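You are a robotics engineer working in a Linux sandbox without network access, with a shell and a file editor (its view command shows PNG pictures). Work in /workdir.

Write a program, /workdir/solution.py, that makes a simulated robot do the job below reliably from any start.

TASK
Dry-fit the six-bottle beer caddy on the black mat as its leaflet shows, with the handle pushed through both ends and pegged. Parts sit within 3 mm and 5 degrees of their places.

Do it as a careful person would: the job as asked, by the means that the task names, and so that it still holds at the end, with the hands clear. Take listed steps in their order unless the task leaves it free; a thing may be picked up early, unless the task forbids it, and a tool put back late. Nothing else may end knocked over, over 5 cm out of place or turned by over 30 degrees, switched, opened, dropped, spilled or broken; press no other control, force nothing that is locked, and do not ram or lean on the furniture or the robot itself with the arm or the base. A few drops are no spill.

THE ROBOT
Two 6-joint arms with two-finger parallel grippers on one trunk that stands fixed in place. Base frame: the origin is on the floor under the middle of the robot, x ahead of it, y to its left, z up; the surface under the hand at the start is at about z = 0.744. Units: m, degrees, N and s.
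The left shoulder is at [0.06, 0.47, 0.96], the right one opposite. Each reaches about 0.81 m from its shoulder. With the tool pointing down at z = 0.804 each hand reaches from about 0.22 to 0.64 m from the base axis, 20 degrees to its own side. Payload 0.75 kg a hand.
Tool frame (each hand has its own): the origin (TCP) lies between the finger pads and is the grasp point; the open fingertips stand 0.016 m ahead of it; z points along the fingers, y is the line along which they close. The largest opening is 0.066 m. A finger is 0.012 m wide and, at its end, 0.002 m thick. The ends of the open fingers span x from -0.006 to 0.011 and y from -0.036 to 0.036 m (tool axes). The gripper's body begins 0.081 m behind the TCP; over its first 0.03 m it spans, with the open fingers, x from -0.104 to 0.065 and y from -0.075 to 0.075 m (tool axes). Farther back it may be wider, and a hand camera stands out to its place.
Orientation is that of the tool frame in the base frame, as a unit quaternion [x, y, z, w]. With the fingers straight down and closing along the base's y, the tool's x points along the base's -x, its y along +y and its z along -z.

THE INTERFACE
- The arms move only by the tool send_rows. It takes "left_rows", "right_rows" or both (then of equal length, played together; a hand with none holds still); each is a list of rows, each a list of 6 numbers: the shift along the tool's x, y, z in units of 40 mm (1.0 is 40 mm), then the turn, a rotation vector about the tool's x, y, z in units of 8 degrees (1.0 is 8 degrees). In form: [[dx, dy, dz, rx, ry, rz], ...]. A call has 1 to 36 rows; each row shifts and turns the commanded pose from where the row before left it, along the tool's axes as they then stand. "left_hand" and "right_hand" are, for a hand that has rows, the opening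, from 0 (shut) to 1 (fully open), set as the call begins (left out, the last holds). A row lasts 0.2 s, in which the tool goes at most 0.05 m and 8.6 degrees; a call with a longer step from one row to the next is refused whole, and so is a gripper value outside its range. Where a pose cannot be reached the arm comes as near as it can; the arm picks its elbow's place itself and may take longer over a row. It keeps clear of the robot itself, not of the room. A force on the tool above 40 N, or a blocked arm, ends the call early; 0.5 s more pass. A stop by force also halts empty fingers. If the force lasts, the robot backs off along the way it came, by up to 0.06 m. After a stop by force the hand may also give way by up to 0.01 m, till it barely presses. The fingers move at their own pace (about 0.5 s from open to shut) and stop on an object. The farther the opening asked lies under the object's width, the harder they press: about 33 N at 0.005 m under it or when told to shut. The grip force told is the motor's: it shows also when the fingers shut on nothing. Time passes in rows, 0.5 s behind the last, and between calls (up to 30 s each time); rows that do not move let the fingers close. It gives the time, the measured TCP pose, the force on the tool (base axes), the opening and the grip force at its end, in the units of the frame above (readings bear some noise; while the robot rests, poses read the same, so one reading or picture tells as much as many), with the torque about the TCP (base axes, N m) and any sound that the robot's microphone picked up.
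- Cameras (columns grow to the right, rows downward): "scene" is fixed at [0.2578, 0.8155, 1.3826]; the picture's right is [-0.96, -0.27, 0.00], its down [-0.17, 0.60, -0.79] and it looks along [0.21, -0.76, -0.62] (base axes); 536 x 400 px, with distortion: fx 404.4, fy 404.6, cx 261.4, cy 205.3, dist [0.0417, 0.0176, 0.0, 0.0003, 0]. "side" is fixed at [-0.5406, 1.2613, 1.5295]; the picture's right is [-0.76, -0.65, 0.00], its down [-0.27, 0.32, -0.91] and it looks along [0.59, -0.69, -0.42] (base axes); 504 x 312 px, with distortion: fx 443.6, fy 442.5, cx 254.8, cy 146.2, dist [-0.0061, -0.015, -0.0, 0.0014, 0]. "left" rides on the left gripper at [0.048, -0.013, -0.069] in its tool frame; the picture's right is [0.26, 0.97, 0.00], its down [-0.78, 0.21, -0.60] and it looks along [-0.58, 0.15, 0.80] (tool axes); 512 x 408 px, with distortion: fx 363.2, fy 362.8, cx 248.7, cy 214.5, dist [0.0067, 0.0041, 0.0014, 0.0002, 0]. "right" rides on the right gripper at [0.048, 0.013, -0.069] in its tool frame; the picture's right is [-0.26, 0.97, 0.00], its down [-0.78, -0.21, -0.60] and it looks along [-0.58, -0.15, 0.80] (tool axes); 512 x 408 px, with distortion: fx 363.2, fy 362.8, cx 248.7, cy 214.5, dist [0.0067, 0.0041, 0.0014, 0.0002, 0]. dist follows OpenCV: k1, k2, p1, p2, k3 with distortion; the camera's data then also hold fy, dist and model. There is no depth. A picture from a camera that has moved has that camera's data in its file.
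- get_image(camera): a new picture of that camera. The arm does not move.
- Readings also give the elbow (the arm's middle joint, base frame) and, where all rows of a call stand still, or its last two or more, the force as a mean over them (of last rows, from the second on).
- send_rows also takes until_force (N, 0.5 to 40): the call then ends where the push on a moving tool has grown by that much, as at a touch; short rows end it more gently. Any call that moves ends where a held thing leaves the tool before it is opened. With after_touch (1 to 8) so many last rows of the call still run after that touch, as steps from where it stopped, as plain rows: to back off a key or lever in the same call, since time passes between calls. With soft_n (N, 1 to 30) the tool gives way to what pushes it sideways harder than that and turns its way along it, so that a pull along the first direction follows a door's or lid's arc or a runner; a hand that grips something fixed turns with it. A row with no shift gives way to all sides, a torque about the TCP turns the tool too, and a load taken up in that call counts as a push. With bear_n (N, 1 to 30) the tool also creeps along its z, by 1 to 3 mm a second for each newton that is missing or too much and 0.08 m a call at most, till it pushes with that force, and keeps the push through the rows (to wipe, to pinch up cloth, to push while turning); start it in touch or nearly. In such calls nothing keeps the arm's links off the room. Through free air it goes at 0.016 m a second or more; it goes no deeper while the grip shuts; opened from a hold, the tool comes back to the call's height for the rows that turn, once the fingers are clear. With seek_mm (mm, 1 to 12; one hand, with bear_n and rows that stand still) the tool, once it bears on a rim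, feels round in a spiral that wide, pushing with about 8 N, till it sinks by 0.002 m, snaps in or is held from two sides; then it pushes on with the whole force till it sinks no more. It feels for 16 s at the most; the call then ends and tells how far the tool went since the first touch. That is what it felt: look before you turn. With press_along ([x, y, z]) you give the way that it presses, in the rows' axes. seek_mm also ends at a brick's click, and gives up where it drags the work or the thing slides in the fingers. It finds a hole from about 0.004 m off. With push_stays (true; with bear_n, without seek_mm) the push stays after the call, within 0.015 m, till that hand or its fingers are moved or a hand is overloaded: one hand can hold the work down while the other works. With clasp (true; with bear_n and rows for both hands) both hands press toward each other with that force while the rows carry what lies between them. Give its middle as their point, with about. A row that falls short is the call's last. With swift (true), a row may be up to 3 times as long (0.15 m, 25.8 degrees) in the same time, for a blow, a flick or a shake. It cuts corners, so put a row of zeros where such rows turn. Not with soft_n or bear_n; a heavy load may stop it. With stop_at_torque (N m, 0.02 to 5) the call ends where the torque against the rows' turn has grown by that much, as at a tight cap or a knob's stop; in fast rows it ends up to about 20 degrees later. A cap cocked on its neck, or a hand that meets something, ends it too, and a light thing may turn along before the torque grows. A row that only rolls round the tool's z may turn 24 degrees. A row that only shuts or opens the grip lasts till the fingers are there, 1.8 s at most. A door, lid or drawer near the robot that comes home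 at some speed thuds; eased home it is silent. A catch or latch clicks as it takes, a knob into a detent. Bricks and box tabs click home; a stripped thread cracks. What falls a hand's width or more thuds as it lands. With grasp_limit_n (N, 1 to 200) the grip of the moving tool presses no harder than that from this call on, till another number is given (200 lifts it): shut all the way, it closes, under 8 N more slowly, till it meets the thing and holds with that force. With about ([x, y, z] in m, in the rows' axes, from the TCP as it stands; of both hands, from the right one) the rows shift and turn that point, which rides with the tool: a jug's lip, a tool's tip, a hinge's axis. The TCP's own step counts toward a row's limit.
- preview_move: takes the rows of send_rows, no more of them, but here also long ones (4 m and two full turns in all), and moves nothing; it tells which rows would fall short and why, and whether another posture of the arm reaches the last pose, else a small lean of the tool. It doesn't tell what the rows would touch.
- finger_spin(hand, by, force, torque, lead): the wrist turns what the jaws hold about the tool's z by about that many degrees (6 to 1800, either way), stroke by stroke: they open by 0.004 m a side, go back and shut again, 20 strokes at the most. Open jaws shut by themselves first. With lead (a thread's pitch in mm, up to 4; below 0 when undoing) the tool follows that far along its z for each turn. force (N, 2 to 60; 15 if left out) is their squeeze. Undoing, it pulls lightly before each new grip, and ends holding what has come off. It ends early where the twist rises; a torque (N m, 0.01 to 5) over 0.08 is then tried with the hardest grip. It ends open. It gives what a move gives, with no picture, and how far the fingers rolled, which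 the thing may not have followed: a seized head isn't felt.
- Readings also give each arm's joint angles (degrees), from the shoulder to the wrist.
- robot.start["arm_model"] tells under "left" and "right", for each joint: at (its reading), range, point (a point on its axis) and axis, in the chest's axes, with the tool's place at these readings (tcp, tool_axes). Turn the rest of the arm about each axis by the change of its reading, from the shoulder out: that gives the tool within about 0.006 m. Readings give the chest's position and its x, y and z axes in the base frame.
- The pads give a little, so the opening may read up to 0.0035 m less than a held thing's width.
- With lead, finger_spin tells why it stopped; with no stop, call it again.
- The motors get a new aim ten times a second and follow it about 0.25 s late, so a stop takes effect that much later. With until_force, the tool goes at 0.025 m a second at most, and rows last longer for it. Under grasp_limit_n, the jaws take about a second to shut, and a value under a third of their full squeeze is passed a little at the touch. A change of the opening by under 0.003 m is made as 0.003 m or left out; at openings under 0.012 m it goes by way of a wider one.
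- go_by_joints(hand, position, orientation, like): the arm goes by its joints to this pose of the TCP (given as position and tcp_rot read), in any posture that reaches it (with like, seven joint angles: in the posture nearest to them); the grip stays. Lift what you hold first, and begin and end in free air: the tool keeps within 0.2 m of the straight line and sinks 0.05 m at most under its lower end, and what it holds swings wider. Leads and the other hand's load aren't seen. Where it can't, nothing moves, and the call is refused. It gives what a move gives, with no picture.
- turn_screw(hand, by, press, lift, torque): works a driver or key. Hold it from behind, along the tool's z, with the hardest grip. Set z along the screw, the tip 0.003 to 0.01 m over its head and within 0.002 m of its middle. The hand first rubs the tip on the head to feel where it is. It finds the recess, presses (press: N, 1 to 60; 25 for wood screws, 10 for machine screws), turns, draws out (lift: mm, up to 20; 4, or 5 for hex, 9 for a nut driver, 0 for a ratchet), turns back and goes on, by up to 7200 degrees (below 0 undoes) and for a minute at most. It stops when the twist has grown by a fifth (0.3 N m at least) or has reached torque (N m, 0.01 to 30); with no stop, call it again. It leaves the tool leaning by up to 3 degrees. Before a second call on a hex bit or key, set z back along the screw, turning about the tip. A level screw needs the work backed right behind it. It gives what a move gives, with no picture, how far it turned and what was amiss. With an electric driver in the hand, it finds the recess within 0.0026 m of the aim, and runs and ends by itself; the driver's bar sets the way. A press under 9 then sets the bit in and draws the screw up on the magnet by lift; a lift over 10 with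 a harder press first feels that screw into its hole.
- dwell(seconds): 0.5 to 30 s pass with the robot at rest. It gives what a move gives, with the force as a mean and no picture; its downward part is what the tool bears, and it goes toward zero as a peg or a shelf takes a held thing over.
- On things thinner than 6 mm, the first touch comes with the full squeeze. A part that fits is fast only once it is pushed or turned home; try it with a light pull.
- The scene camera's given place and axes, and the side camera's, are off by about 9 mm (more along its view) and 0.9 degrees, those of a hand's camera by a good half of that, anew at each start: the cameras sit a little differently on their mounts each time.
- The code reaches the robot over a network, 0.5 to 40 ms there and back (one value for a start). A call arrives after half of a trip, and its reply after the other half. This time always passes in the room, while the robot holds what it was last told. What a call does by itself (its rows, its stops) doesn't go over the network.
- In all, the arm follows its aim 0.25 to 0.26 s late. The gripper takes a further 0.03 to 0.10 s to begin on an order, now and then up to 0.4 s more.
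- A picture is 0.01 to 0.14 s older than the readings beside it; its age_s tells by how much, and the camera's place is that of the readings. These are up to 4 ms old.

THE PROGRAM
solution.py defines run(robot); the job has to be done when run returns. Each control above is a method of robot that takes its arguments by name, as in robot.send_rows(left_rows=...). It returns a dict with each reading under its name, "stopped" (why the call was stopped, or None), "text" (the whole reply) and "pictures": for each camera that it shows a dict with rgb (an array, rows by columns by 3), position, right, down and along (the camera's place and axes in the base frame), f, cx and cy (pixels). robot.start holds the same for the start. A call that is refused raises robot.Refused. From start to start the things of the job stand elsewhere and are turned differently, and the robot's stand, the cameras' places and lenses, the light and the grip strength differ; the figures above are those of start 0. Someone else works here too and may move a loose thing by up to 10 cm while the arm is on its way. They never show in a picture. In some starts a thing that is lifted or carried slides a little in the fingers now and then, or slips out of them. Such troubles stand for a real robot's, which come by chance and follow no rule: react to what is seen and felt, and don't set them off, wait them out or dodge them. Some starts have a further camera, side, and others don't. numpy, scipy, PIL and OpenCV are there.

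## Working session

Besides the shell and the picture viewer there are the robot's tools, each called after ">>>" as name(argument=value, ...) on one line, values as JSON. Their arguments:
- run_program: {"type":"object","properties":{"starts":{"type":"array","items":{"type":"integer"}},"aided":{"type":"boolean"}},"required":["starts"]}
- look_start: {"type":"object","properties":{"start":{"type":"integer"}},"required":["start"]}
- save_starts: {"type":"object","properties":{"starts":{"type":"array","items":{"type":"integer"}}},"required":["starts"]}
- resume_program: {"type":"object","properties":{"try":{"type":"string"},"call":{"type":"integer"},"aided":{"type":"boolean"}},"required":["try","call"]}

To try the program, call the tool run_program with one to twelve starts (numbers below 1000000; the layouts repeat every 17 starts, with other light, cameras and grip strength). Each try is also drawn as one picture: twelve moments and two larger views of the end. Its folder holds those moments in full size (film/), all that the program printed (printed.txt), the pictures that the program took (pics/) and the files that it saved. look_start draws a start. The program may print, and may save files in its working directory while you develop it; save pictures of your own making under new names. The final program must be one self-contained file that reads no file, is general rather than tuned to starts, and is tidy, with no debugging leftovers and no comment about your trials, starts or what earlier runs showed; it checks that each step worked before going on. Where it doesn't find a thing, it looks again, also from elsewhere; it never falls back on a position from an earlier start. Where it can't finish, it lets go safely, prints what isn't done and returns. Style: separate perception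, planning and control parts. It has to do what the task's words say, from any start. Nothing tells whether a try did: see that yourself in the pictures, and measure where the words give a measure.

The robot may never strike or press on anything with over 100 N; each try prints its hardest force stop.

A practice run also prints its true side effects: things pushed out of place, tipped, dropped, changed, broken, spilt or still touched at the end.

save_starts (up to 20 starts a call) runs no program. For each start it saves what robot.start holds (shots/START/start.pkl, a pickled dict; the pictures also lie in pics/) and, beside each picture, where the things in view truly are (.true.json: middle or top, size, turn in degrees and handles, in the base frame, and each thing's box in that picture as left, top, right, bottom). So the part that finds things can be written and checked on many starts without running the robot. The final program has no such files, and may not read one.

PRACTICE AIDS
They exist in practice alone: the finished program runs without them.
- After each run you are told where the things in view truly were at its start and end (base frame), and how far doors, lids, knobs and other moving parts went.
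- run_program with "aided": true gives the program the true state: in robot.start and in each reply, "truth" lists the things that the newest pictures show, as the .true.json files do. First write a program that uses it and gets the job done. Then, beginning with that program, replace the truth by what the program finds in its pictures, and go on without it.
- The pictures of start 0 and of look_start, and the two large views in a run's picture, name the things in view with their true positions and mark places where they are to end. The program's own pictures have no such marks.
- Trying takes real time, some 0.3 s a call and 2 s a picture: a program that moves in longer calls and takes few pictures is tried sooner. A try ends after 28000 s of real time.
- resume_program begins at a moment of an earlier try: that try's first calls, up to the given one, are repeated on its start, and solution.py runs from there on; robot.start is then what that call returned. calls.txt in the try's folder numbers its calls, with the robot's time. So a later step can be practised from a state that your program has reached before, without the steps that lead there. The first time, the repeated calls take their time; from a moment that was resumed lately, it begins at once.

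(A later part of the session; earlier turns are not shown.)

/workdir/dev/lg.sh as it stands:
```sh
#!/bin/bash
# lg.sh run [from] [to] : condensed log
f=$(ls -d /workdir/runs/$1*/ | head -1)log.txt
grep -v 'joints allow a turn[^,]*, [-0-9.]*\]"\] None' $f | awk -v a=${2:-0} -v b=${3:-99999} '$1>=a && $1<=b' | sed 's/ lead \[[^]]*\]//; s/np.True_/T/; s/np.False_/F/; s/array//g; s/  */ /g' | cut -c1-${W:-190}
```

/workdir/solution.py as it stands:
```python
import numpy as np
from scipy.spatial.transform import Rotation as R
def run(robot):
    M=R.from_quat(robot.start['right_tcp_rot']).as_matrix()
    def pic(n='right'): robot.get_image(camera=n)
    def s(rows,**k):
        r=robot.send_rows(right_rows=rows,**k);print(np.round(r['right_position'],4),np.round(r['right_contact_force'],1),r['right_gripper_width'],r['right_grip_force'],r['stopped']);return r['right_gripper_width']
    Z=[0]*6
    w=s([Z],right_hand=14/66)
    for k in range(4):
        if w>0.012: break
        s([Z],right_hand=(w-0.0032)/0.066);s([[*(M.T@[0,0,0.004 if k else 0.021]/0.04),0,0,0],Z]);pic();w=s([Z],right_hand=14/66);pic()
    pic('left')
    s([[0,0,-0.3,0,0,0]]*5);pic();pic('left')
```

```bash
cd /workdir && cat src/d_belief.py; sed -n 1,104p src/i_grip.py
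```

```text
# ---------------------------------------------------------------- perception: what is believed, and how surely

def spread(place, turn):
    """Standard deviations of a small step from those of its shift (mm) and turn (degrees)."""
    return np.r_[np.broadcast_to(place, 3) * MM, np.broadcast_to(turn, 3) * DEG]


class Belief:
    """One Kalman filter over the errors of everything that is estimated."""

    def __init__(self):
        self.cov = np.zeros((0, 0))
        self.members = []

    def add(self, member, deviations):
        first = len(self.cov)
        self.cov = np.pad(self.cov, (0, len(deviations)))
        slot = slice(first, len(self.cov))
        self.cov[slot, slot] = np.diag(np.square(deviations))
        self.members.append(member)
        return slot

    def correct(self, step):
        for member in self.members:
            member.correct(step[member.slot])

    def save(self):
        return self.cov.copy(), [member.value.copy() for member in self.members]

    def restore(self, saved):
        self.cov = saved[0].copy()
        for member, value in zip(self.members, saved[1]):
            member.value = value.copy()

    def gain(self, rows, weights):
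        """The columns that the rows touch, and the matrix that turns their weighted sum into a correction."""
        used = np.flatnonzero(np.any(rows != 0, 0))
        info = (rows[:, used].T * weights) @ rows[:, used]
        return used, info, self.cov[:, used] @ np.linalg.inv(np.eye(len(used)) + info @ self.cov[np.ix_(used, used)])

    def narrowed(self, rows, weights):
        """The covariance after measurements with these rows and weights."""
        used, info, gain = self.gain(rows, weights)
        cov = self.cov - gain @ info @ self.cov[used]
        return (cov + cov.T) / 2

    def measure(self, rows, misses, deviations):
        weights = 1 / np.square(deviations)
        used, _, gain = self.gain(rows, weights)
        self.correct(gain @ (rows[:, used].T @ (weights * misses)))
        self.cov = self.narrowed(rows, weights)


class Lens:
    """The errors of a camera's focal length (as a share) and of its centre (pixels)."""

    def __init__(self, belief):
        self.value = np.zeros(3)
        self.slot = belief.add(self, [0.008, 2.0, 2.0])

    def correct(self, step):
        self.value = self.value + step


class Frame:
    """Something rigid. Its value is its pose in its parent's axes."""

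    def __init__(self, belief, parent, value, deviations):
        self.belief, self.parent, self.value = belief, parent, value
        self.slot = belief.add(self, deviations)

    def correct(self, step):
        self.value = self.value @ twist(step)

    @property
    def pose(self):
        return self.value if self.parent is None else self.parent.pose @ self.value

    def motion(self):
        """How each error moves this frame: rows of shift and turn about the base's origin."""
        out = np.zeros((6, len(self.belief.cov))) if self.parent is None else self.parent.motion()
        out[:, self.slot] = adjoint(self.pose)
        return out

    def against(self, other, at):
        """How each error moves this frame against another, in the axes of the pose 'at'."""
        return adjoint(inv(at)) @ (self.motion() - other.motion())

    def doubt(self, other, at=None):
        """Standard deviations of this frame's place and turn against another."""
        rows = self.against(other, self.pose if at is None else at)
        return np.sqrt(np.abs(np.sum(rows @ self.belief.cov * rows, 1)))

    def attach(self, parent):
        """From now on this frame moves with another parent."""
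        change = np.eye(len(self.belief.cov))
        change[self.slot] = self.against(parent, self.pose)
        self.belief.cov = change @ self.belief.cov @ change.T
        self.parent, self.value = parent, inv(parent.pose) @ self.pose

    def relabel(self, turn):
        """Gives the frame other axes."""
        change = np.eye(len(self.belief.cov))
        change[self.slot, self.slot] = adjoint(inv(turn))
        self.belief.cov, self.value = change @ self.belief.cov @ change.T, self.value @ turn

    def disturb(self, deviations, at=None):
        """Adds doubt, given in the axes of the pose 'at'."""
        carry = np.eye(6) if at is None else adjoint(inv(self.pose) @ at)
        self.belief.cov[self.slot, self.slot] += carry * np.square(deviations) @ carry.T

    def reset(self, pose, deviations):
        """Forgets what was known: the frame is at about this pose."""
        self.value = inv(self.parent.pose) @ pose
        self.belief.cov[self.slot] = self.belief.cov[:, self.slot] = 0
        self.disturb(deviations)

    def constrain(self, other, at, misses, deviations):
        """Takes in that this frame has to move by the misses against another, where the deviation is finite."""
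        known = np.isfinite(deviations)
        self.belief.measure(self.against(other, at)[known], np.asarray(misses)[known], deviations[known])


class Body(Frame):
    """A solid in the scene. A part also has a kind."""

    rest = None  # its pose on the bench in its rack, or when it was last taken up
    bored = 0.0  # for the handle: how far pictures have borne out which of its faces have the bores

    def __init__(self, belief, parent, value, deviations, shape, kind=None):
        super().__init__(belief, parent, value, deviations)
        self.shape, self.kind = shape, kind
        self.lost = self.sought = False
        self.trust = np.zeros(2)  # how far pictures have lately borne out its pose, and its place along its length; 1 is enough
        self.place = None  # where it belongs, in the floor's axes, once it is fitted

    @property
    def root(self):
        """The frame with which this one stands or moves."""
        if self.kind is FLOOR or isinstance(self.parent, Hand):
            return self
        return self.parent

    @property
    def boxes(self):
        return self.shape.boxes.at(self.pose)

    @property
    def may_slide(self):
        return self.kind is HANDLE or (self.place is None and self.shape.radius > 0.1)

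    @property
    def sureness(self):
        return self.trust.min() if self.may_slide else self.trust[0]

    @property
    def rolled(self):
        """Whether pictures show the bores on the other two faces."""
        return self.bored < -0.5

    def confine(self):
        """The joints keep a fitted part near its place."""
        off = local(self.place, self.value[:3, 3]) * [self.kind not in SLIDING, 1, 0]
        self.value = moved(self.value, self.place[:3, :3] @ (np.clip(off, -1.8 * MM, 1.8 * MM) - off))

    def play(self):
        """How a part may have shifted unseen, and the pose in whose axes that is told."""
        if isinstance(self.parent, Hand):
            return spread((6, 0.7, 6), (1.3, 6, 1.3)), self.parent.pose @ frame(place=PAD)
        if self.place is not None and self.kind is not FLOOR:
            return spread((5 if self.kind in SLIDING else 1.5, 1, 3), (7 if self.kind is LONG else 2.5, 1, 0.7)), self.pose
        along, lean = 8 if self.kind is FLOOR else max(200 * self.shape.radius, 8), 3 if self.kind in BOARDS else 0.3
        return spread((along, 8, 0.5), (lean, 0.3, 4)), frame(rz(heading(self.pose)), self.pose[:3, 3])


class Hand(Frame):
    """A tool frame. Its value is a wobble on top of the joints' readings, offsets and give under load."""

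    WOBBLE, PLAY = spread(0.7, 0.12), np.array([0.12, 0.15, 0.15, 0.25, 0.25, 0.25]) * DEG

    class Joints:
        def __init__(self, belief, linkage):
            self.belief, self.linkage, self.value = belief, linkage, np.zeros(18)
            self.slot = belief.add(self, np.r_[np.array([0.8, 1.0, 1.2, 2, 2, 2]) * DEG, Hand.PLAY,
                                               np.array([0, 0.1, 0.15, 0.5, 0.5, 0.5]) * DEG])
            self.read = np.zeros(6)

        def correct(self, step):
            self.value = self.value + step

        def mix(self, read):
            return np.hstack([np.eye(6), np.eye(6), np.diag(self.linkage.loads(read))])

        def true(self, read):
            return read + self.mix(read) @ self.value

        def state(self):
            key = (self.read.tobytes(), self.value.tobytes())
            if getattr(self, "key", None) != key:
                q = self.true(self.read)
                self.key, self.known = key, (q, self.linkage.tool(q), self.linkage.screws(q) @ self.mix(self.read))
            return self.known

        @property
        def pose(self):
            return self.state()[1]

        def motion(self):
            out = np.zeros((6, len(self.belief.cov)))
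            out[:, self.slot] = self.state()[2]
            return out

    def __init__(self, belief, name):
        self.name, self.linkage = name, Linkage(name)
        super().__init__(belief, Hand.Joints(belief, self.linkage), np.eye(4), self.WOBBLE)
        self.opening = FULL_OPEN

    @property
    def q(self):
        """The joint angles that the arm truly has."""
        return self.parent.state()[0]

    def reading_for(self, q):
        """What the joints read when the tool is truly where the angles q put it."""
        q = self.linkage.joints(self.linkage.tool(q) @ inv(self.value))
        return q - (self.parent.true(q) - q)

    def follow(self, reply):
        """Takes in a reading; the tool's pose tells the joint angles more finely than they are given."""
        read = np.delete(reply[self.name + "_joint angles"], 2) * DEG
        tool = self.linkage.tool(read)
        told = frame(Rotation.from_quat(reply[self.name + "_tcp_rot"]).as_matrix(), reply[self.name + "_position"])
        rows = np.vstack([adjoint(inv(tool)) @ self.linkage.screws(read) / spread(0.06, 0.035)[:, None], np.eye(6) / (0.03 * DEG)])
        read = read + np.linalg.lstsq(rows, np.r_[gap(tool, told) / spread(0.06, 0.035), np.zeros(6)], rcond=None)[0]
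        self.opening = max(reply[self.name + "_gripper_width"], 0)
        self.move(read)

    def move(self, read):
        """The farther the arm moves, the less its old wobble tells."""
        kept = np.exp(-max(norm(read - self.parent.read) - 0.15 * DEG, 0) / 0.6)
        self.parent.read = read
        play = np.arange(6, 12) + self.parent.slot.start
        index, cov = np.r_[play, self.slot], self.belief.cov
        cov[index] *= kept
        cov[:, index] *= kept
        cov[index, index] += (1 - kept ** 2) * np.r_[self.PLAY, self.WOBBLE] ** 2
        self.parent.value[6:12] *= kept
        self.value = blend(np.eye(4), self.value, kept)

    def boxes(self):
        return Boxes.join([self.linkage.hand(self.opening).at(self.pose), self.linkage.links(self.q)])

    def fingers(self):
        return [(shape, self.pose @ shift(y=side * self.opening / 2)) for side, shape in FINGERS.items()]


class Camera(Frame):
    def __init__(self, belief, parent, value):
        super().__init__(belief, parent, value, spread((6, 6, 10), 0.7) if parent is None else spread((3, 3, 8), 0.55))
        self.lens = Lens(belief)


class World:
    """The robot, the bench and the parts, as far as they are known."""

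    def __init__(self, start):
        self.belief = Belief()
        self.hands = {name: Hand(self.belief, name) for name in HANDS}
        self.follow(start)
        self.cameras, self.pictures = {}, {name: Picture(data) for name, data in start["pictures"].items()}
        for name, picture in self.pictures.items():
            hand = self.hands.get(name)
            self.cameras[name] = Camera(self.belief, hand, inv(hand.pose) @ picture.told if hand else picture.told)
        self.bench, self.bodies, self.searching = None, [], False

    def follow(self, reply):
        for hand in self.hands.values():
            hand.follow(reply)

    def furnish(self, bench):
        """Expects the racks, and the parts in them, on a bench at about this pose."""
        self.bench = Frame(self.belief, None, bench, spread((10, 10, 3), (0.15, 0.15, 1)))
        self.mat = Body(self.belief, self.bench, shift(x=0.7 * MM), spread((0.7, 0.7, 0.2), (0.02, 0.02, 0.2)), MAT)
        self.bodies = [Body(self.belief, self.bench, np.eye(4), spread((1, 1, 0.3), 0.05), shape) for shape in RACKS]
        self.bodies.append(self.mat)
        for kind, pose, play in RACKED:
            part = Body(self.belief, self.bench, pose, spread(0.3, 0.2), kind.shape, kind)
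            part.disturb(spread((*play[:2], 0), (0, 0, play[2])))
            part.rest = pose if kind in BOARDS else None
            self.bodies.append(part)
        for _ in PEG.places:
            self.bodies.append(Body(self.belief, self.bench, np.eye(4), spread(1, 1), PEG.shape, PEG))
            self.bodies[-1].lost = True
        self.floor = self.parts(FLOOR)[0]
        self.floor.place = np.eye(4)

    def parts(self, kind=None):
        return [body for body in self.bodies if body.kind and kind in (None, body.kind)]

    def fitted(self, kind=None):
        return [part for part in self.parts(kind) if part.place is not None]

    def loose(self, kind=None):
        return [part for part in self.parts(kind) if part.place is None and part.parent is self.bench]

    def lose(self, part):
        part.attach(self.bench)
        part.lost, part.place, part.trust[:], part.bored = True, np.eye(4) if part is self.floor else None, 0, 0.0

    def present(self):
        return [body for body in self.bodies if not body.lost]

    def family(self, body):
        return [each for each in self.present() if body in (each, each.parent)]

    def held(self, hand):
        return next((body for body in self.bodies if body.parent is hand), None)

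    def other(self, hand):
        return next(each for each in self.hands.values() if each is not hand)

    def idle(self):
        return [hand for hand in self.hands.values() if not self.held(hand)]

    def overlap(self, body):
        """How deep a body would stick in the other things."""
        others = [each.boxes for each in self.present() if body not in (each, each.parent) and each is not body.parent]
        return -float(body.shape.core.at(body.pose).clearance(Boxes.join([TABLE.at(self.bench.pose), *others]), 0))

    def slack(self, body):
        """How much room a body is given beyond its outline."""
        return 4 * MM if body.kind is PEG and body.parent is self.bench else 0.0


# ---------------------------------------------------------------- planning: grips and hand-overs

class Pinch:
    """Grips across one pair of a part's faces, as tool poses in the part's axes. Its twins give further ones."""

    def __init__(self, kind, axis, width, centres, cost=0.0):
        self.width, self.cost = width * MM, cost
        flips, angles = grid([0, np.pi], np.arange(0, 360, 7.5) * DEG)
        turns = np.roll(np.eye(3), axis - 1, 0) @ rz(flips) @ ry(angles)
        poses = frame(turns, np.array(centres)[:, None] * MM - turns @ PAD).reshape(-1, 4, 4)
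        gripper = Linkage("left").hand(self.width + 2 * MM)
        palm = Linkage("left").palm.grown(8 * MM)
        self.poses = poses[Boxes.join([gripper, palm]).at(poses).clearance(kind.shape.boxes, MM) > 0]


def flat(xs, zs):
    return [(x, 0, z) for x in xs for z in zs]


def slat_pinches(kind):
    return [Pinch(kind, 1, 12, flat((0, 18, 55, 75, 97), (0,)) + flat((0, 18, 55, 75), (7,))),
            Pinch(kind, 1, 5.8, [(114, 0, 2), (118, 0, 13)], 0.3), Pinch(kind, 2, 26, flat((0, 50, 95), (0,)), 1)]


PINCHES = {
    FLOOR: [Pinch(FLOOR, 0, 13.6, [(125.2, 0, -3)])],
    PANEL: [Pinch(PANEL, 1, 12, flat((0, 16, 32), (100, 130, 160)) + flat((55,), (60, 90))),
            Pinch(PANEL, 1, 12, flat((0, 14), (190,)), 0.2), Pinch(PANEL, 0, 55, flat((0,), (214,)), 2)],
    LONG: [Pinch(LONG, 1, 6, flat((0, 12, 23, 49, 62, 78, 95), (66, 50)))],
    SHORT: [Pinch(SHORT, 1, 6, flat((0, 20, 40, 57), (61, 48)))],
    PALE: slat_pinches(PALE), RED: slat_pinches(RED),
    RAIL: [Pinch(RAIL, 1, 32, flat((0, 40, 80, 105, 126.5), (0,))),
           Pinch(RAIL, 2, 11, [(x, y, 0) for x in (0, 50, 90, 125) for y in (0, 8)], 0.3)],
    HANDLE: [Pinch(HANDLE, 1, 18, flat((0, 35, 78, 108, 138), (0,))), Pinch(HANDLE, 2, 18, flat((0, 35, 78, 108, 140), (0,)))],
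    PEG: [Pinch(PEG, 1, 15, flat((0,), (7, 13, 19))), Pinch(PEG, 1, 15, flat((0,), (3, 22)), 0.5),
          Pinch(PEG, 1, 8, flat((0,), (-13, -20)), 1.5), Pinch(PEG, 2, 51, flat((0, 2.5), (-0.5,)), 3)]}
SPARE = 8 * MM  # how much wider than the part the fingers open, at the least


class Hold:
    """One hand's grip on a part."""

    def __init__(self, hand, grip, width, cost=0.0, fitting=None):
        self.hand, self.grip, self.width, self.cost, self.fitting = hand, grip, width, cost, fitting
        self.pose = None  # of the part when the hand takes it over from the other, or lays it down
        self.twin = None  # the turn of the part's axes that the fitting takes
        self.way = None  # the part's poses from where it is free to where the hand takes it


def width_across(kind, grip):
    """How wide the part is between the fingers of a grip."""
    pinches = PINCHES[kind]
    tips = (kind.twins @ grip @ frame(place=PAD))[:, None]
    apart = [np.min(norm((tips - pinch.poses @ frame(place=PAD))[..., :3, :] * [0, 0.05, 0, 1]).sum(-1)) for pinch in pinches]
    return pinches[int(np.argmin(apart))].width


def shortfall(value, enough):
    return np.where(value < 0, np.inf, np.clip(1 - value / enough, 0, 1) ** 2)


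def strain(kind, poses, grips):
    """The cost of the twist that a part's weight puts on the fingers."""
    tools = poses @ grips
    lever = poses[..., :3, :3] @ kind.centre + poses[..., :3, 3] - tools[..., :3, 3] - tools[..., :3, :3] @ PAD
    torque = np.einsum("...ji,...j->...i", tools[..., :3, :3], np.cross(lever, -kind.weight * EZ))
    return np.sum((torque / [0.04, 0.08, 0.08]) ** 2, -1)


def unsteadiness(q):
    """The straighter the elbow, the less truly the arm follows small steps."""
    return 1 / np.sin(np.maximum(q[..., 2] - 11 * DEG, 5 * DEG) / 2)


class Planner:
    """Chooses how a part gets from where it is into its place."""

    BACK = np.array([12, 30, 55, 85]) * MM
    WAYS = np.array([ry(angle * DEG) @ -EZ for angle in (0, 30, -30, 60, -60)])

    HAND_OVER, RELAY, DESPERATE = 3.0, 10.0, 18.0  # costs
    GRACE = 1.0 * MM  # by how much the boxes may overlap for a grip that is already taken

    def __init__(self, world, part):
        self.world, self.part, self.kind, self.fittings = world, part, part.kind, []
        self.rng = np.random.default_rng()
        self.expected = 0.0

    @property
    def begun(self):
        return any(fitting.begun for fitting in self.fittings)

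    def space(self, hand, width, others=()):
        return Space(self.world, hand, width + SPARE, ignored=[self.part], others=list(others))

    @staticmethod
    def rate(space, tools, grace=0.0, care=0.0):
        """The cost of rows of tool poses that follow each other."""
        q, clear = space.reach(tools, 12 * MM)
        return (4 * shortfall(clear + grace, 12 * MM) + 3 * shortfall(space.linkage.leeway(q).min(-1), 12 * DEG)
                + care * unsteadiness(q).mean(-1))
```

```bash
cd /workdir && cp /tmp/sol_dev.py solution.py; W=200 dev/lg.sh 047_start171 420 452 | grep -v "travel\|promise"; cat src/j_look.py
```

```text
 420 461 regain -> ('end_panel1', True)
 420 461 regain -> ('end_panel0', True)
 420 462 look -> right floor0 1139/0.42 end_panel0 1050/0.54 end_panel1 486/0.43 long_divider0 819/0.54 short_divider0 616/0.64 short_divider1 394/0.59 top_rail0 532/0.29 top_rail1 538/0.42
 420 462 inspect -> trust [0. 0.]
 420 467 best -> [628. -23. 786.] x[-0.11 -0.99 -0.01] z[ 0.06 -0. -1. ] score 348 wit 2 [(0, 0), (0, 0), (-2, 13), (0, 0), (229, 530), (99, 236)]
 420 467 inspect pale_slat0 trust [0. 0.]
 421 469 regain -> ('pale_slat0', False)
 421 469 look -> right floor0 1014/0.45 end_panel0 979/0.56 end_panel1 399/0.32 long_divider0 823/0.41 short_divider0 617/0.60 short_divider1 395/0.46 pale_slat0 525/0.62! top_rail0 544/0.39 top_rail1
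 421 469 inspect -> trust [ 3. -1.]
 421 469 sweep 660
 423 472 look -> left floor0 689/0.51 end_panel0 409/0.52 end_panel1 1330/0.39 long_divider0 299/0.58 short_divider0 436/0.56 short_divider1 227/0.69 red_slat0 758/0.65 red_slat1 573/0.68 pale_slat1 1
 423 476 best -> [394. 73. 801.] x[-0.04 0.96 -0.27] z[-0.06 -0.28 -0.96] score 123 wit 2 [(0, 0), (-11, 57), (-12, 59), (0, 0), (0, 0), (109, 565), (96, 566), (-29, 392)]
 423 476 inspect pale_slat0 trust [0. 0.]
 425 479 look -> left floor0 1053/0.61 end_panel0 665/0.62 end_panel1 1252/0.48 long_divider0 218/0.47 short_divider0 207/0.52 short_divider1 486/0.54 red_slat0 358/0.75 top_rail0 1122/0.48 top_rail1 
 425 479 inspect -> trust [0. 0.]
 425 486 best -> [637. -74. 771.] x[-0.07 -1. -0.02] z[ 0.02 0.02 -1. ] score 154 wit 2 [(0, 0), (0, 2), (0, 0), (0, 0), (41, 549), (85, 205), (83, 191), (0, 39), (0, 0)]
 425 486 inspect pale_slat0 trust [0. 0.]
 428 491 look -> right floor0 1006/0.59 end_panel0 1481/0.58 end_panel1 1002/0.44 long_divider0 286/0.52 short_divider0 415/0.48 short_divider1 418/0.49 red_slat0 125/0.66 red_slat1 129/0.57 pale_slat
 428 491 inspect -> trust [0. 0.]
 428 496 best -> [418. 7. 766.] x[-0.02 1. -0. ] z[1. 0.02 0.02] score 95 wit 2 [(0, 0), (-19, 85), (-11, 67), (0, 0), (0, 0), (74, 451), (78, 464), (3, 251), (26, 619), (-3, 38)]
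 428 496 inspect pale_slat0 trust [0. 0.]
 430 500 look -> left floor0 887/0.63 end_panel0 255/0.59 end_panel1 328/0.42 short_divider1 248/0.41 top_rail0 1569/0.67 top_rail1 754/0.58 handle0 183/0.79
 430 500 inspect -> trust [0. 0.]
 430 507 best -> [396. -6. 775.] x[ 0.01 -1. 0. ] z[ 0.36 0. -0.93] score 126 wit 1 [(0, 0), (-8, 75), (-14, 69), (0, 0), (0, 0), (51, 365), (49, 375), (18, 554), (93, 599), (-26, 158), (-10, 672)]
 430 507 inspect pale_slat0 trust [0. 0.]
 433 511 look -> right floor0 638/0.64 end_panel0 170/0.50 end_panel1 771/0.50 long_divider0 478/0.52 short_divider0 490/0.48 short_divider1 502/0.53 red_slat0 443/0.64 red_slat1 289/0.58 pale_slat1 1
 433 511 inspect -> trust [0. 0.]
 433 518 best -> [785. -80. 759.] x[ 0.99 -0.08 0.08] z[-0.05 -0.94 -0.33] score 133 wit 1 [(0, 0), (-1, 9), (0, 0), (-21, 460), (173, 756), (-5, 40), (-4, 32), (0, 0), (0, 0), (-10, 281), (0, 0), (0,
 433 518 inspect pale_slat0 trust [0. 0.]
 436 523 look -> right floor0 490/0.64 end_panel0 503/0.52 end_panel1 616/0.41 short_divider0 226/0.38 short_divider1 272/0.43
 436 523 inspect -> trust [0. 0.]
 436 530 best -> [785. -76. 747.] x[ 1. -0.05 0. ] z[0.05 0.94 0.34] score 142 wit 1 [(0, 0), (-1, 5), (0, 0), (-12, 510), (161, 761), (-4, 48), (-2, 28), (0, 0), (0, 0), (8, 284), (0, 0), (0, 0), (49
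 436 530 inspect pale_slat0 trust [0. 0.]
 436 530 best TROUBLE there is no place to look from
 436 530 best TROUBLE there is no place to look from
 436 530 inspect TROUBLE the pale slat cannot be looked at
 436 530 sweep 401
 438 534 look -> left floor0 361/0.61 end_panel0 222/0.46
 438 542 best -> [334. 39. 765.] x[ 0.01 -1. 0. ] z[-0.96 -0.01 -0.27] score 51 wit 1 [(0, 0), (0, 123), (-15, 83), (0, 0), (0, 0), (0, 0), (0, 0), (-31, 235), (17, 608), (0, 0), (51, 262), (43, 915),
 438 542 inspect pale_slat0 trust [0. 0.]
 441 546 look -> left floor0 415/0.63 short_divider0 110/0.52 short_divider1 166/0.57 red_slat0 391/0.71 top_rail0 958/0.69 top_rail1 1327/0.63 handle0 683/0.36
 441 546 inspect -> trust [0. 0.]
 441 557 best -> [397. -0. 751.] x[ 0.03 -1. -0.01] z[-0.94 -0.02 -0.34] score 45 wit 0 [(0, 0), (-20, 145), (-15, 95), (0, 0), (0, 0), (32, 371), (28, 372), (0, 391), (27, 674), (-1, 5), (-25, 624), 
 441 557 inspect pale_slat0 trust [0. 0.]
 443 561 look -> right floor0 783/0.53 end_panel0 164/0.39 end_panel1 913/0.45 short_divider0 250/0.75 red_slat0 904/0.74 top_rail0 1183/0.57 top_rail1 1174/0.66 handle0 435/0.73
 443 561 inspect -> trust [0. 0.]
 443 570 best -> [373. 11. 744.] x[ 0. 1. -0.] z[ 1. -0. -0.01] score 70 wit 0 [(0, 0), (-2, 100), (-8, 51), (0, 0), (0, 0), (46, 359), (45, 360), (2, 332), (-18, 319), (-3, 19), (-10, 356), (-32, 343
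 443 570 inspect pale_slat0 trust [0. 0.]
 445 575 look -> left floor0 557/0.72 end_panel0 85/0.57 short_divider1 196/0.45 top_rail0 1577/0.58 top_rail1 1317/0.71 handle0 378/0.72
 445 575 inspect -> trust [0. 0.]
 445 587 best -> [373. 13. 743.] x[0. 1. 0.] z[ 1. -0. -0.01] score 74 wit 0 [(0, 0), (-2, 95), (-8, 51), (0, 0), (0, 0), (50, 352), (44, 352), (5, 315), (-12, 306), (-1, 6), (0, 320), (-27, 324), (0,
 445 587 inspect pale_slat0 trust [0. 0.]
 447 592 look -> left floor0 855/0.54 end_panel0 542/0.63 end_panel1 939/0.45 long_divider0 337/0.48 short_divider0 182/0.54 short_divider1 317/0.57 top_rail0 1297/0.64 top_rail1 1252/0.63 handle0 471
 447 592 inspect -> trust [0. 0.]
 447 592 inspect pale_slat0 trust [0. 0.]
 449 594 regain -> ('pale_slat0', False)
 449 595 look -> right floor0 698/0.61 end_panel0 1089/0.53 end_panel1 628/0.47 long_divider0 151/0.55 short_divider0 190/0.70 short_divider1 428/0.49 pale_slat0 951/0.01!
 449 595 inspect -> trust [-1. -0.75]
 449 595 seek -> (True, '[629. -12. 857.] x[-0.09 -1. 0.02] z[-0.01 0.02 1. ]')
 449 595 adopt -> ('pale_slat0', False, ([-13.3, 0.5, 71.7, 0.6, -1.2, 2.2]))
 449 595 plan -> [('left', 0.5), ('right', 14.9)]
 449 595 take pale_slat1 left c[ 0. -0. 0.] tilt 7 head 5 q[ 26. 25. 116. -7. 32. -148.] cost 0.5
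 451 598 look -> left red_slat0 283/0.52 red_slat1 921/0.71 pale_slat1 953/0.58 pale_slat2 864/0.73 pale_slat3 320/0.66
 452 598 glide -> left err [ 0.6 -0.7 -1.6] 0.2 F [-4. 2. 5.] w 20.5


# ---------------------------------------------------------------- planning: where to look from

class Question:
    """How a frame stands against others. Each term is another frame, a pose, and the tolerance in its axes."""

    def __init__(self, world, frame_, *terms):
        self.world, self.frame, self.terms = world, frame_, terms
        self.point = terms[0][1][:3, 3]
        roots = [each.root for each in (frame_, *[term[0] for term in terms]) if isinstance(each, Body)]
        self.bodies = [body for body in world.present() if body.root in roots and norm(body.pose[:3, 3] - self.point) < 0.35]

    def doubt(self, cov=None):
        """What is open of the answer, as a share of the tolerance."""
        rows = np.vstack([self.frame.against(other, at) / tolerance[:, None] for other, at, tolerance in self.terms])
        variances = np.sum(rows @ (self.world.belief.cov if cov is None else cov) * rows, 1)
        return np.sum(variances ** 2) ** 0.25


@contextmanager
def supposing(world, hand, q):
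    """Lets the world be, for a while, as if the arm stood at these joint angles."""
    saved, read = world.belief.save(), hand.parent.read
    hand.move(hand.reading_for(q))
    try:
        yield
    finally:
        world.belief.restore(saved)
        hand.parent.read = read


@contextmanager
def doubting(world, part):
    """Lets the world be, for a while, as if a part were only roughly known."""
    saved, lost, part.lost = world.belief.save(), part.lost, False
    part.disturb(spread(4, 4))
    try:
        yield
    finally:
        world.belief.restore(saved)
        part.lost = lost


class Lookout:
    """Finds the posture from which a hand's camera tells the most."""

    def __init__(self, world, hand, used=()):
        """used: places of cameras whose lines of sight are to be avoided."""
        self.world, self.hand, self.camera, self.used = world, hand, world.cameras[hand.name], used
        self.rng = np.random.default_rng()

    def eyes(self, point, ranges, number=8000):
        """Camera poses all around a point that look at it."""
        sights = unit(self.rng.normal(size=(number, 3)))
        sights[:, 2] = 0.1 - np.abs(sights[:, 2])
        along = unit(sights + self.rng.normal(0, 0.12, (number, 3)))
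        right = unit(np.cross(along, self.rng.normal(size=(number, 3))))
        return frame(np.stack([right, np.cross(along, right), along], 2), point - sights * self.rng.uniform(*ranges, (number, 1)))

    def postures(self, space, eyes, point, count):
        """Free postures for some of the camera poses, rather those that are near the point and have it in plain sight."""
        q = self.hand.linkage.joints(eyes @ inv(self.camera.value))
        fresh = np.all([unit(eyes[:, :3, 3] - point) @ unit(place - point) < np.cos(28 * DEG) for place in self.used], 0)
        rows = np.flatnonzero((self.hand.linkage.leeway(q) > 4 * DEG) & fresh)[:1200]
        rows = rows[space.clearance(q[rows]) >= 0.8 * space.SAFE]
        screens = Boxes.join([Space.arm_of(self.world.other(self.hand), margin=0), *[body.boxes for body in self.world.present()]])
        places = eyes[rows, :3, 3]
        ends = point + 0.02 * unit(places - point)
        hidden = [screens.entry(place, end[None])[0] < 1 for place, end in zip(places[:300], ends)]
        costs = (space.length(self.hand.q, q[rows]) * 0.5 + 4 * norm(places - point) + self.rng.exponential(0.4, len(rows)))[:300]
        return q[rows[np.argsort(costs + 0.7 * np.array(hidden))[:count]]]

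    def promise(self, question):
        """The doubt that a picture from the present posture would leave."""
        sighting = Sighting(self.world, self.hand.name, self.world.pictures[self.hand.name])
        seen = sighting.stretches(question.bodies, spacing=24, margin=15)
        if len(seen) < 3:
            return question.doubt()
        return question.doubt(self.world.belief.narrowed(seen.rows, sighting.worth(seen, 0.7)))

    def best(self, space, question):
        """The best posture for a question, and the doubt that it leaves."""
        may_stay = space.clearance(self.hand.q) >= 0.6 * space.SAFE and not self.used
        found = [(np.log(self.promise(question)), self.hand.q)] if may_stay else []
        eyes = self.eyes(question.point, (0.13, 0.38))
        for count in (20, 12):
            for q in self.postures(space, eyes, question.point, count):
                effort = 0.1 + 0.15 * space.length(self.hand.q, q)
                with supposing(self.world, self.hand, q):
                    found.append((np.log(self.promise(question)) + effort, q))
            if not found:
                raise NoWay("there is no place to look from")
            found.sort(key=lambda each: each[0])
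            steps = self.rng.normal(size=(150, 6)) * spread(25, 8)
            eyes = self.hand.linkage.tool(found[0][1]) @ self.camera.value @ frame(Rotation.from_rotvec(steps[:, 3:]).as_matrix(), steps[:, :3])
        return found[0][1], np.exp(found[0][0])

    def widest(self, space, unseen):
        """The posture that shows the most of what has not been seen yet, and how much that is."""
        found = [(0, self.hand.q)]
        for point in self.rng.choice(unseen.points, 6, p=unseen.odds / unseen.odds.sum()):
            for q in self.postures(space, self.eyes(point, (0.25, 0.42), 1500), point, 5):
                shown = unseen.shown(self.world.pictures[self.hand.name], self.hand.linkage.tool(q) @ self.camera.value, self.hand, q)
                found.append((unseen.odds @ shown / (1 + 0.3 * space.length(self.hand.q, q)), q))
        return max(found, key=lambda each: each[0])


class Unseen:
    """The spots of the bench where a lost part may still be."""

    def __init__(self, world, last):
        self.world = world
        x, y = grid(np.arange(-0.3, 0.17, 0.03), np.arange(-0.43, 0.6, 0.03))
        above = apply(world.bench.pose, np.c_[x, y, np.full(len(x), 0.4)])
        self.things = Boxes.join([TABLE.at(world.bench.pose), *[body.boxes for body in world.present()]])
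        drops = np.array([min(self.things.entry(point, point[None] - 0.5 * EZ)[0], 0.8) for point in above])
        self.points = above - np.outer(0.5 * drops - 10 * MM, EZ)
        self.odds = 1 + 8 * np.exp(-0.5 * (norm((self.points - last)[:, :2]) / 0.1) ** 2)

    def shown(self, picture, eye, hand, q):
        """Which spots a hand's camera has in plain sight."""
        points = local(eye, self.points)
        screens = Boxes.join([self.things, *[FINGERS[side].boxes.at(hand.linkage.tool(q) @ shift(y=side * FULL_OPEN / 2)) for side in FINGERS]])
        near = picture.inside(picture.project(points), 15) & (points[:, 2] > 0.05) & (norm(points) < 0.55)
        near[near] = np.isinf(screens.entry(eye[:3, 3], self.points[near]))
        return near

    def strike(self, sighting):
        if sighting.name in HANDS:
            eye, hand = self.world.bench.pose @ sighting.eye, self.world.hands[sighting.name]
            q = hand.linkage.joints(eye @ inv(sighting.camera.value))
            self.odds[self.shown(sighting.picture, eye, hand, q)] *= 0.15
```

```bash
cd /workdir && cp -r src src_bak_ctx16 && cat dev/ed.py && grep -n "adopt\|misfit" dev/trace.py src/*.py | grep -v "^src/n_job"; sed -n 1,143p src/g_space.py | grep -n "def route" -A45
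```

```text
def sub(p,*pairs):
    p='/workdir/'+p;s=open(p).read()
    for a,b in zip(pairs[::2],pairs[1::2]):
        assert a in s,(p,a)
        s=s.replace(a,b)
    open(p,'w').write(s)
def between(p,a,b,new):
    p='/workdir/'+p;s=open(p).read();i=s.index(a);j=s.index(b,i+1) if b else len(s)
    open(p,'w').write(s[:i]+new+s[j:])
dev/trace.py:63:wrap(Handling,'fit',_fit,lambda H,r,h:(sp(misfit(H.world,H.part,h.fitting.place)[0]),'floor',sp(gap(H.world.mat.pose@ON_MAT,H.world.floor.pose))))
dev/trace.py:73:wrap(Job,'inspect',None,lambda J,r,h:'CHECK handle off %.1f doubt %s pegs %s'%(r/MM,sp(h.doubt(J.world.floor)),[sp(misfit(J.world,p,p.place)[0])[0] for p in J.world.fitted(PEG)]));wrap(Job,'recover',lambda J:'');wrap(Job,'adopt',None,lambda J,r,p,pl:(nm(p),r,sp(misfit(J.world,p,pl)[0])) if norm(misfit(J.world,p,pl)[0][:3])<.1 else None)
src/h_fit.py:10:def misfit(world, part, place, point=(0, 0, 0)):
src/h_fit.py:249:    return np.all(np.abs(misfit(world, *world.parts(HANDLE), *HANDLE.places)[0]) < spread((160, 25, 25), 15))
src/h_fit.py:254:        return [SecondHole(world, place, misfit(world, *world.parts(HANDLE), place)[0][0] / MM)]
src/i_grip.py:239:        self.part.relabel(misfit(self.world, self.part, self.fittings[0].place)[1])
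58:    def route(self, start, goal, patience=1500):
59-        """Corners of a free way in joint space. Near its ends the way may be as narrow as they are."""
60-        start = np.clip(start, *(self.linkage.LIMITS + [1e-4, -1e-4]).T)
61-        ends = np.array([start, goal])
62-        floors = np.minimum(self.clearance(ends), self.SAFE)
63-        if floors[1] < 0:
64-            raise NoWay("the goal is not free")
65-        floors = floors - 0.3 * np.abs(floors) - 0.2 * MM
66-        rng = np.random.default_rng(0)
67-
68-        def free_part(a, b):
69-            """The last free point on the line from a to b."""
70-            line = np.linspace(a, b, int(self.length(a, b) / 0.012) + 2)[1:]
71-            needed = np.minimum((floors + 0.12 * self.length(line[:, None], ends)).min(1), self.SAFE)
72-            for first in range(0, len(line), 24):
73-                blocked = np.flatnonzero(self.clearance(line[first:first + 24]) < needed[first:first + 24])
74-                if len(blocked):
75-                    return line[first + blocked[0] - 3] if first + blocked[0] >= 3 else a
76-            return b
77-
78-        def joined(a, b):
79-            return np.array_equal(free_part(a, b), b)
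80-
81-        def escape(end):
82-            """A point up from an end, or back along its fingers."""
83-            tool = self.linkage.tool(end)
84-            away = unit(rng.uniform(0, 1) * EZ - rng.uniform(0, 1) * tool[:3, 2] + rng.normal(0, 0.25, 3))
85-            return self.linkage.joints(moved(tool, away * rng.uniform(0.03, 0.2)))
86-
87-        if joined(start, goal):
88-            return [start, goal]
89-        trees = [[(end, None)] for end in ends]
90-
91-        def grow(tree, aim):
92-            near = int(np.argmin(self.length(np.array([node for node, _ in tree]), aim)))
93-            new = free_part(tree[near][0], aim)
94-            if not np.array_equal(new, tree[near][0]):
95-                tree.append((new, near))
96-            return np.array_equal(new, aim)
97-
98-        def branch(tree):
99-            nodes, k = [], len(tree) - 1
100-            while k is not None:
101-                nodes.append(tree[k][0])
102-                k = tree[k][1]
103-            return nodes
```

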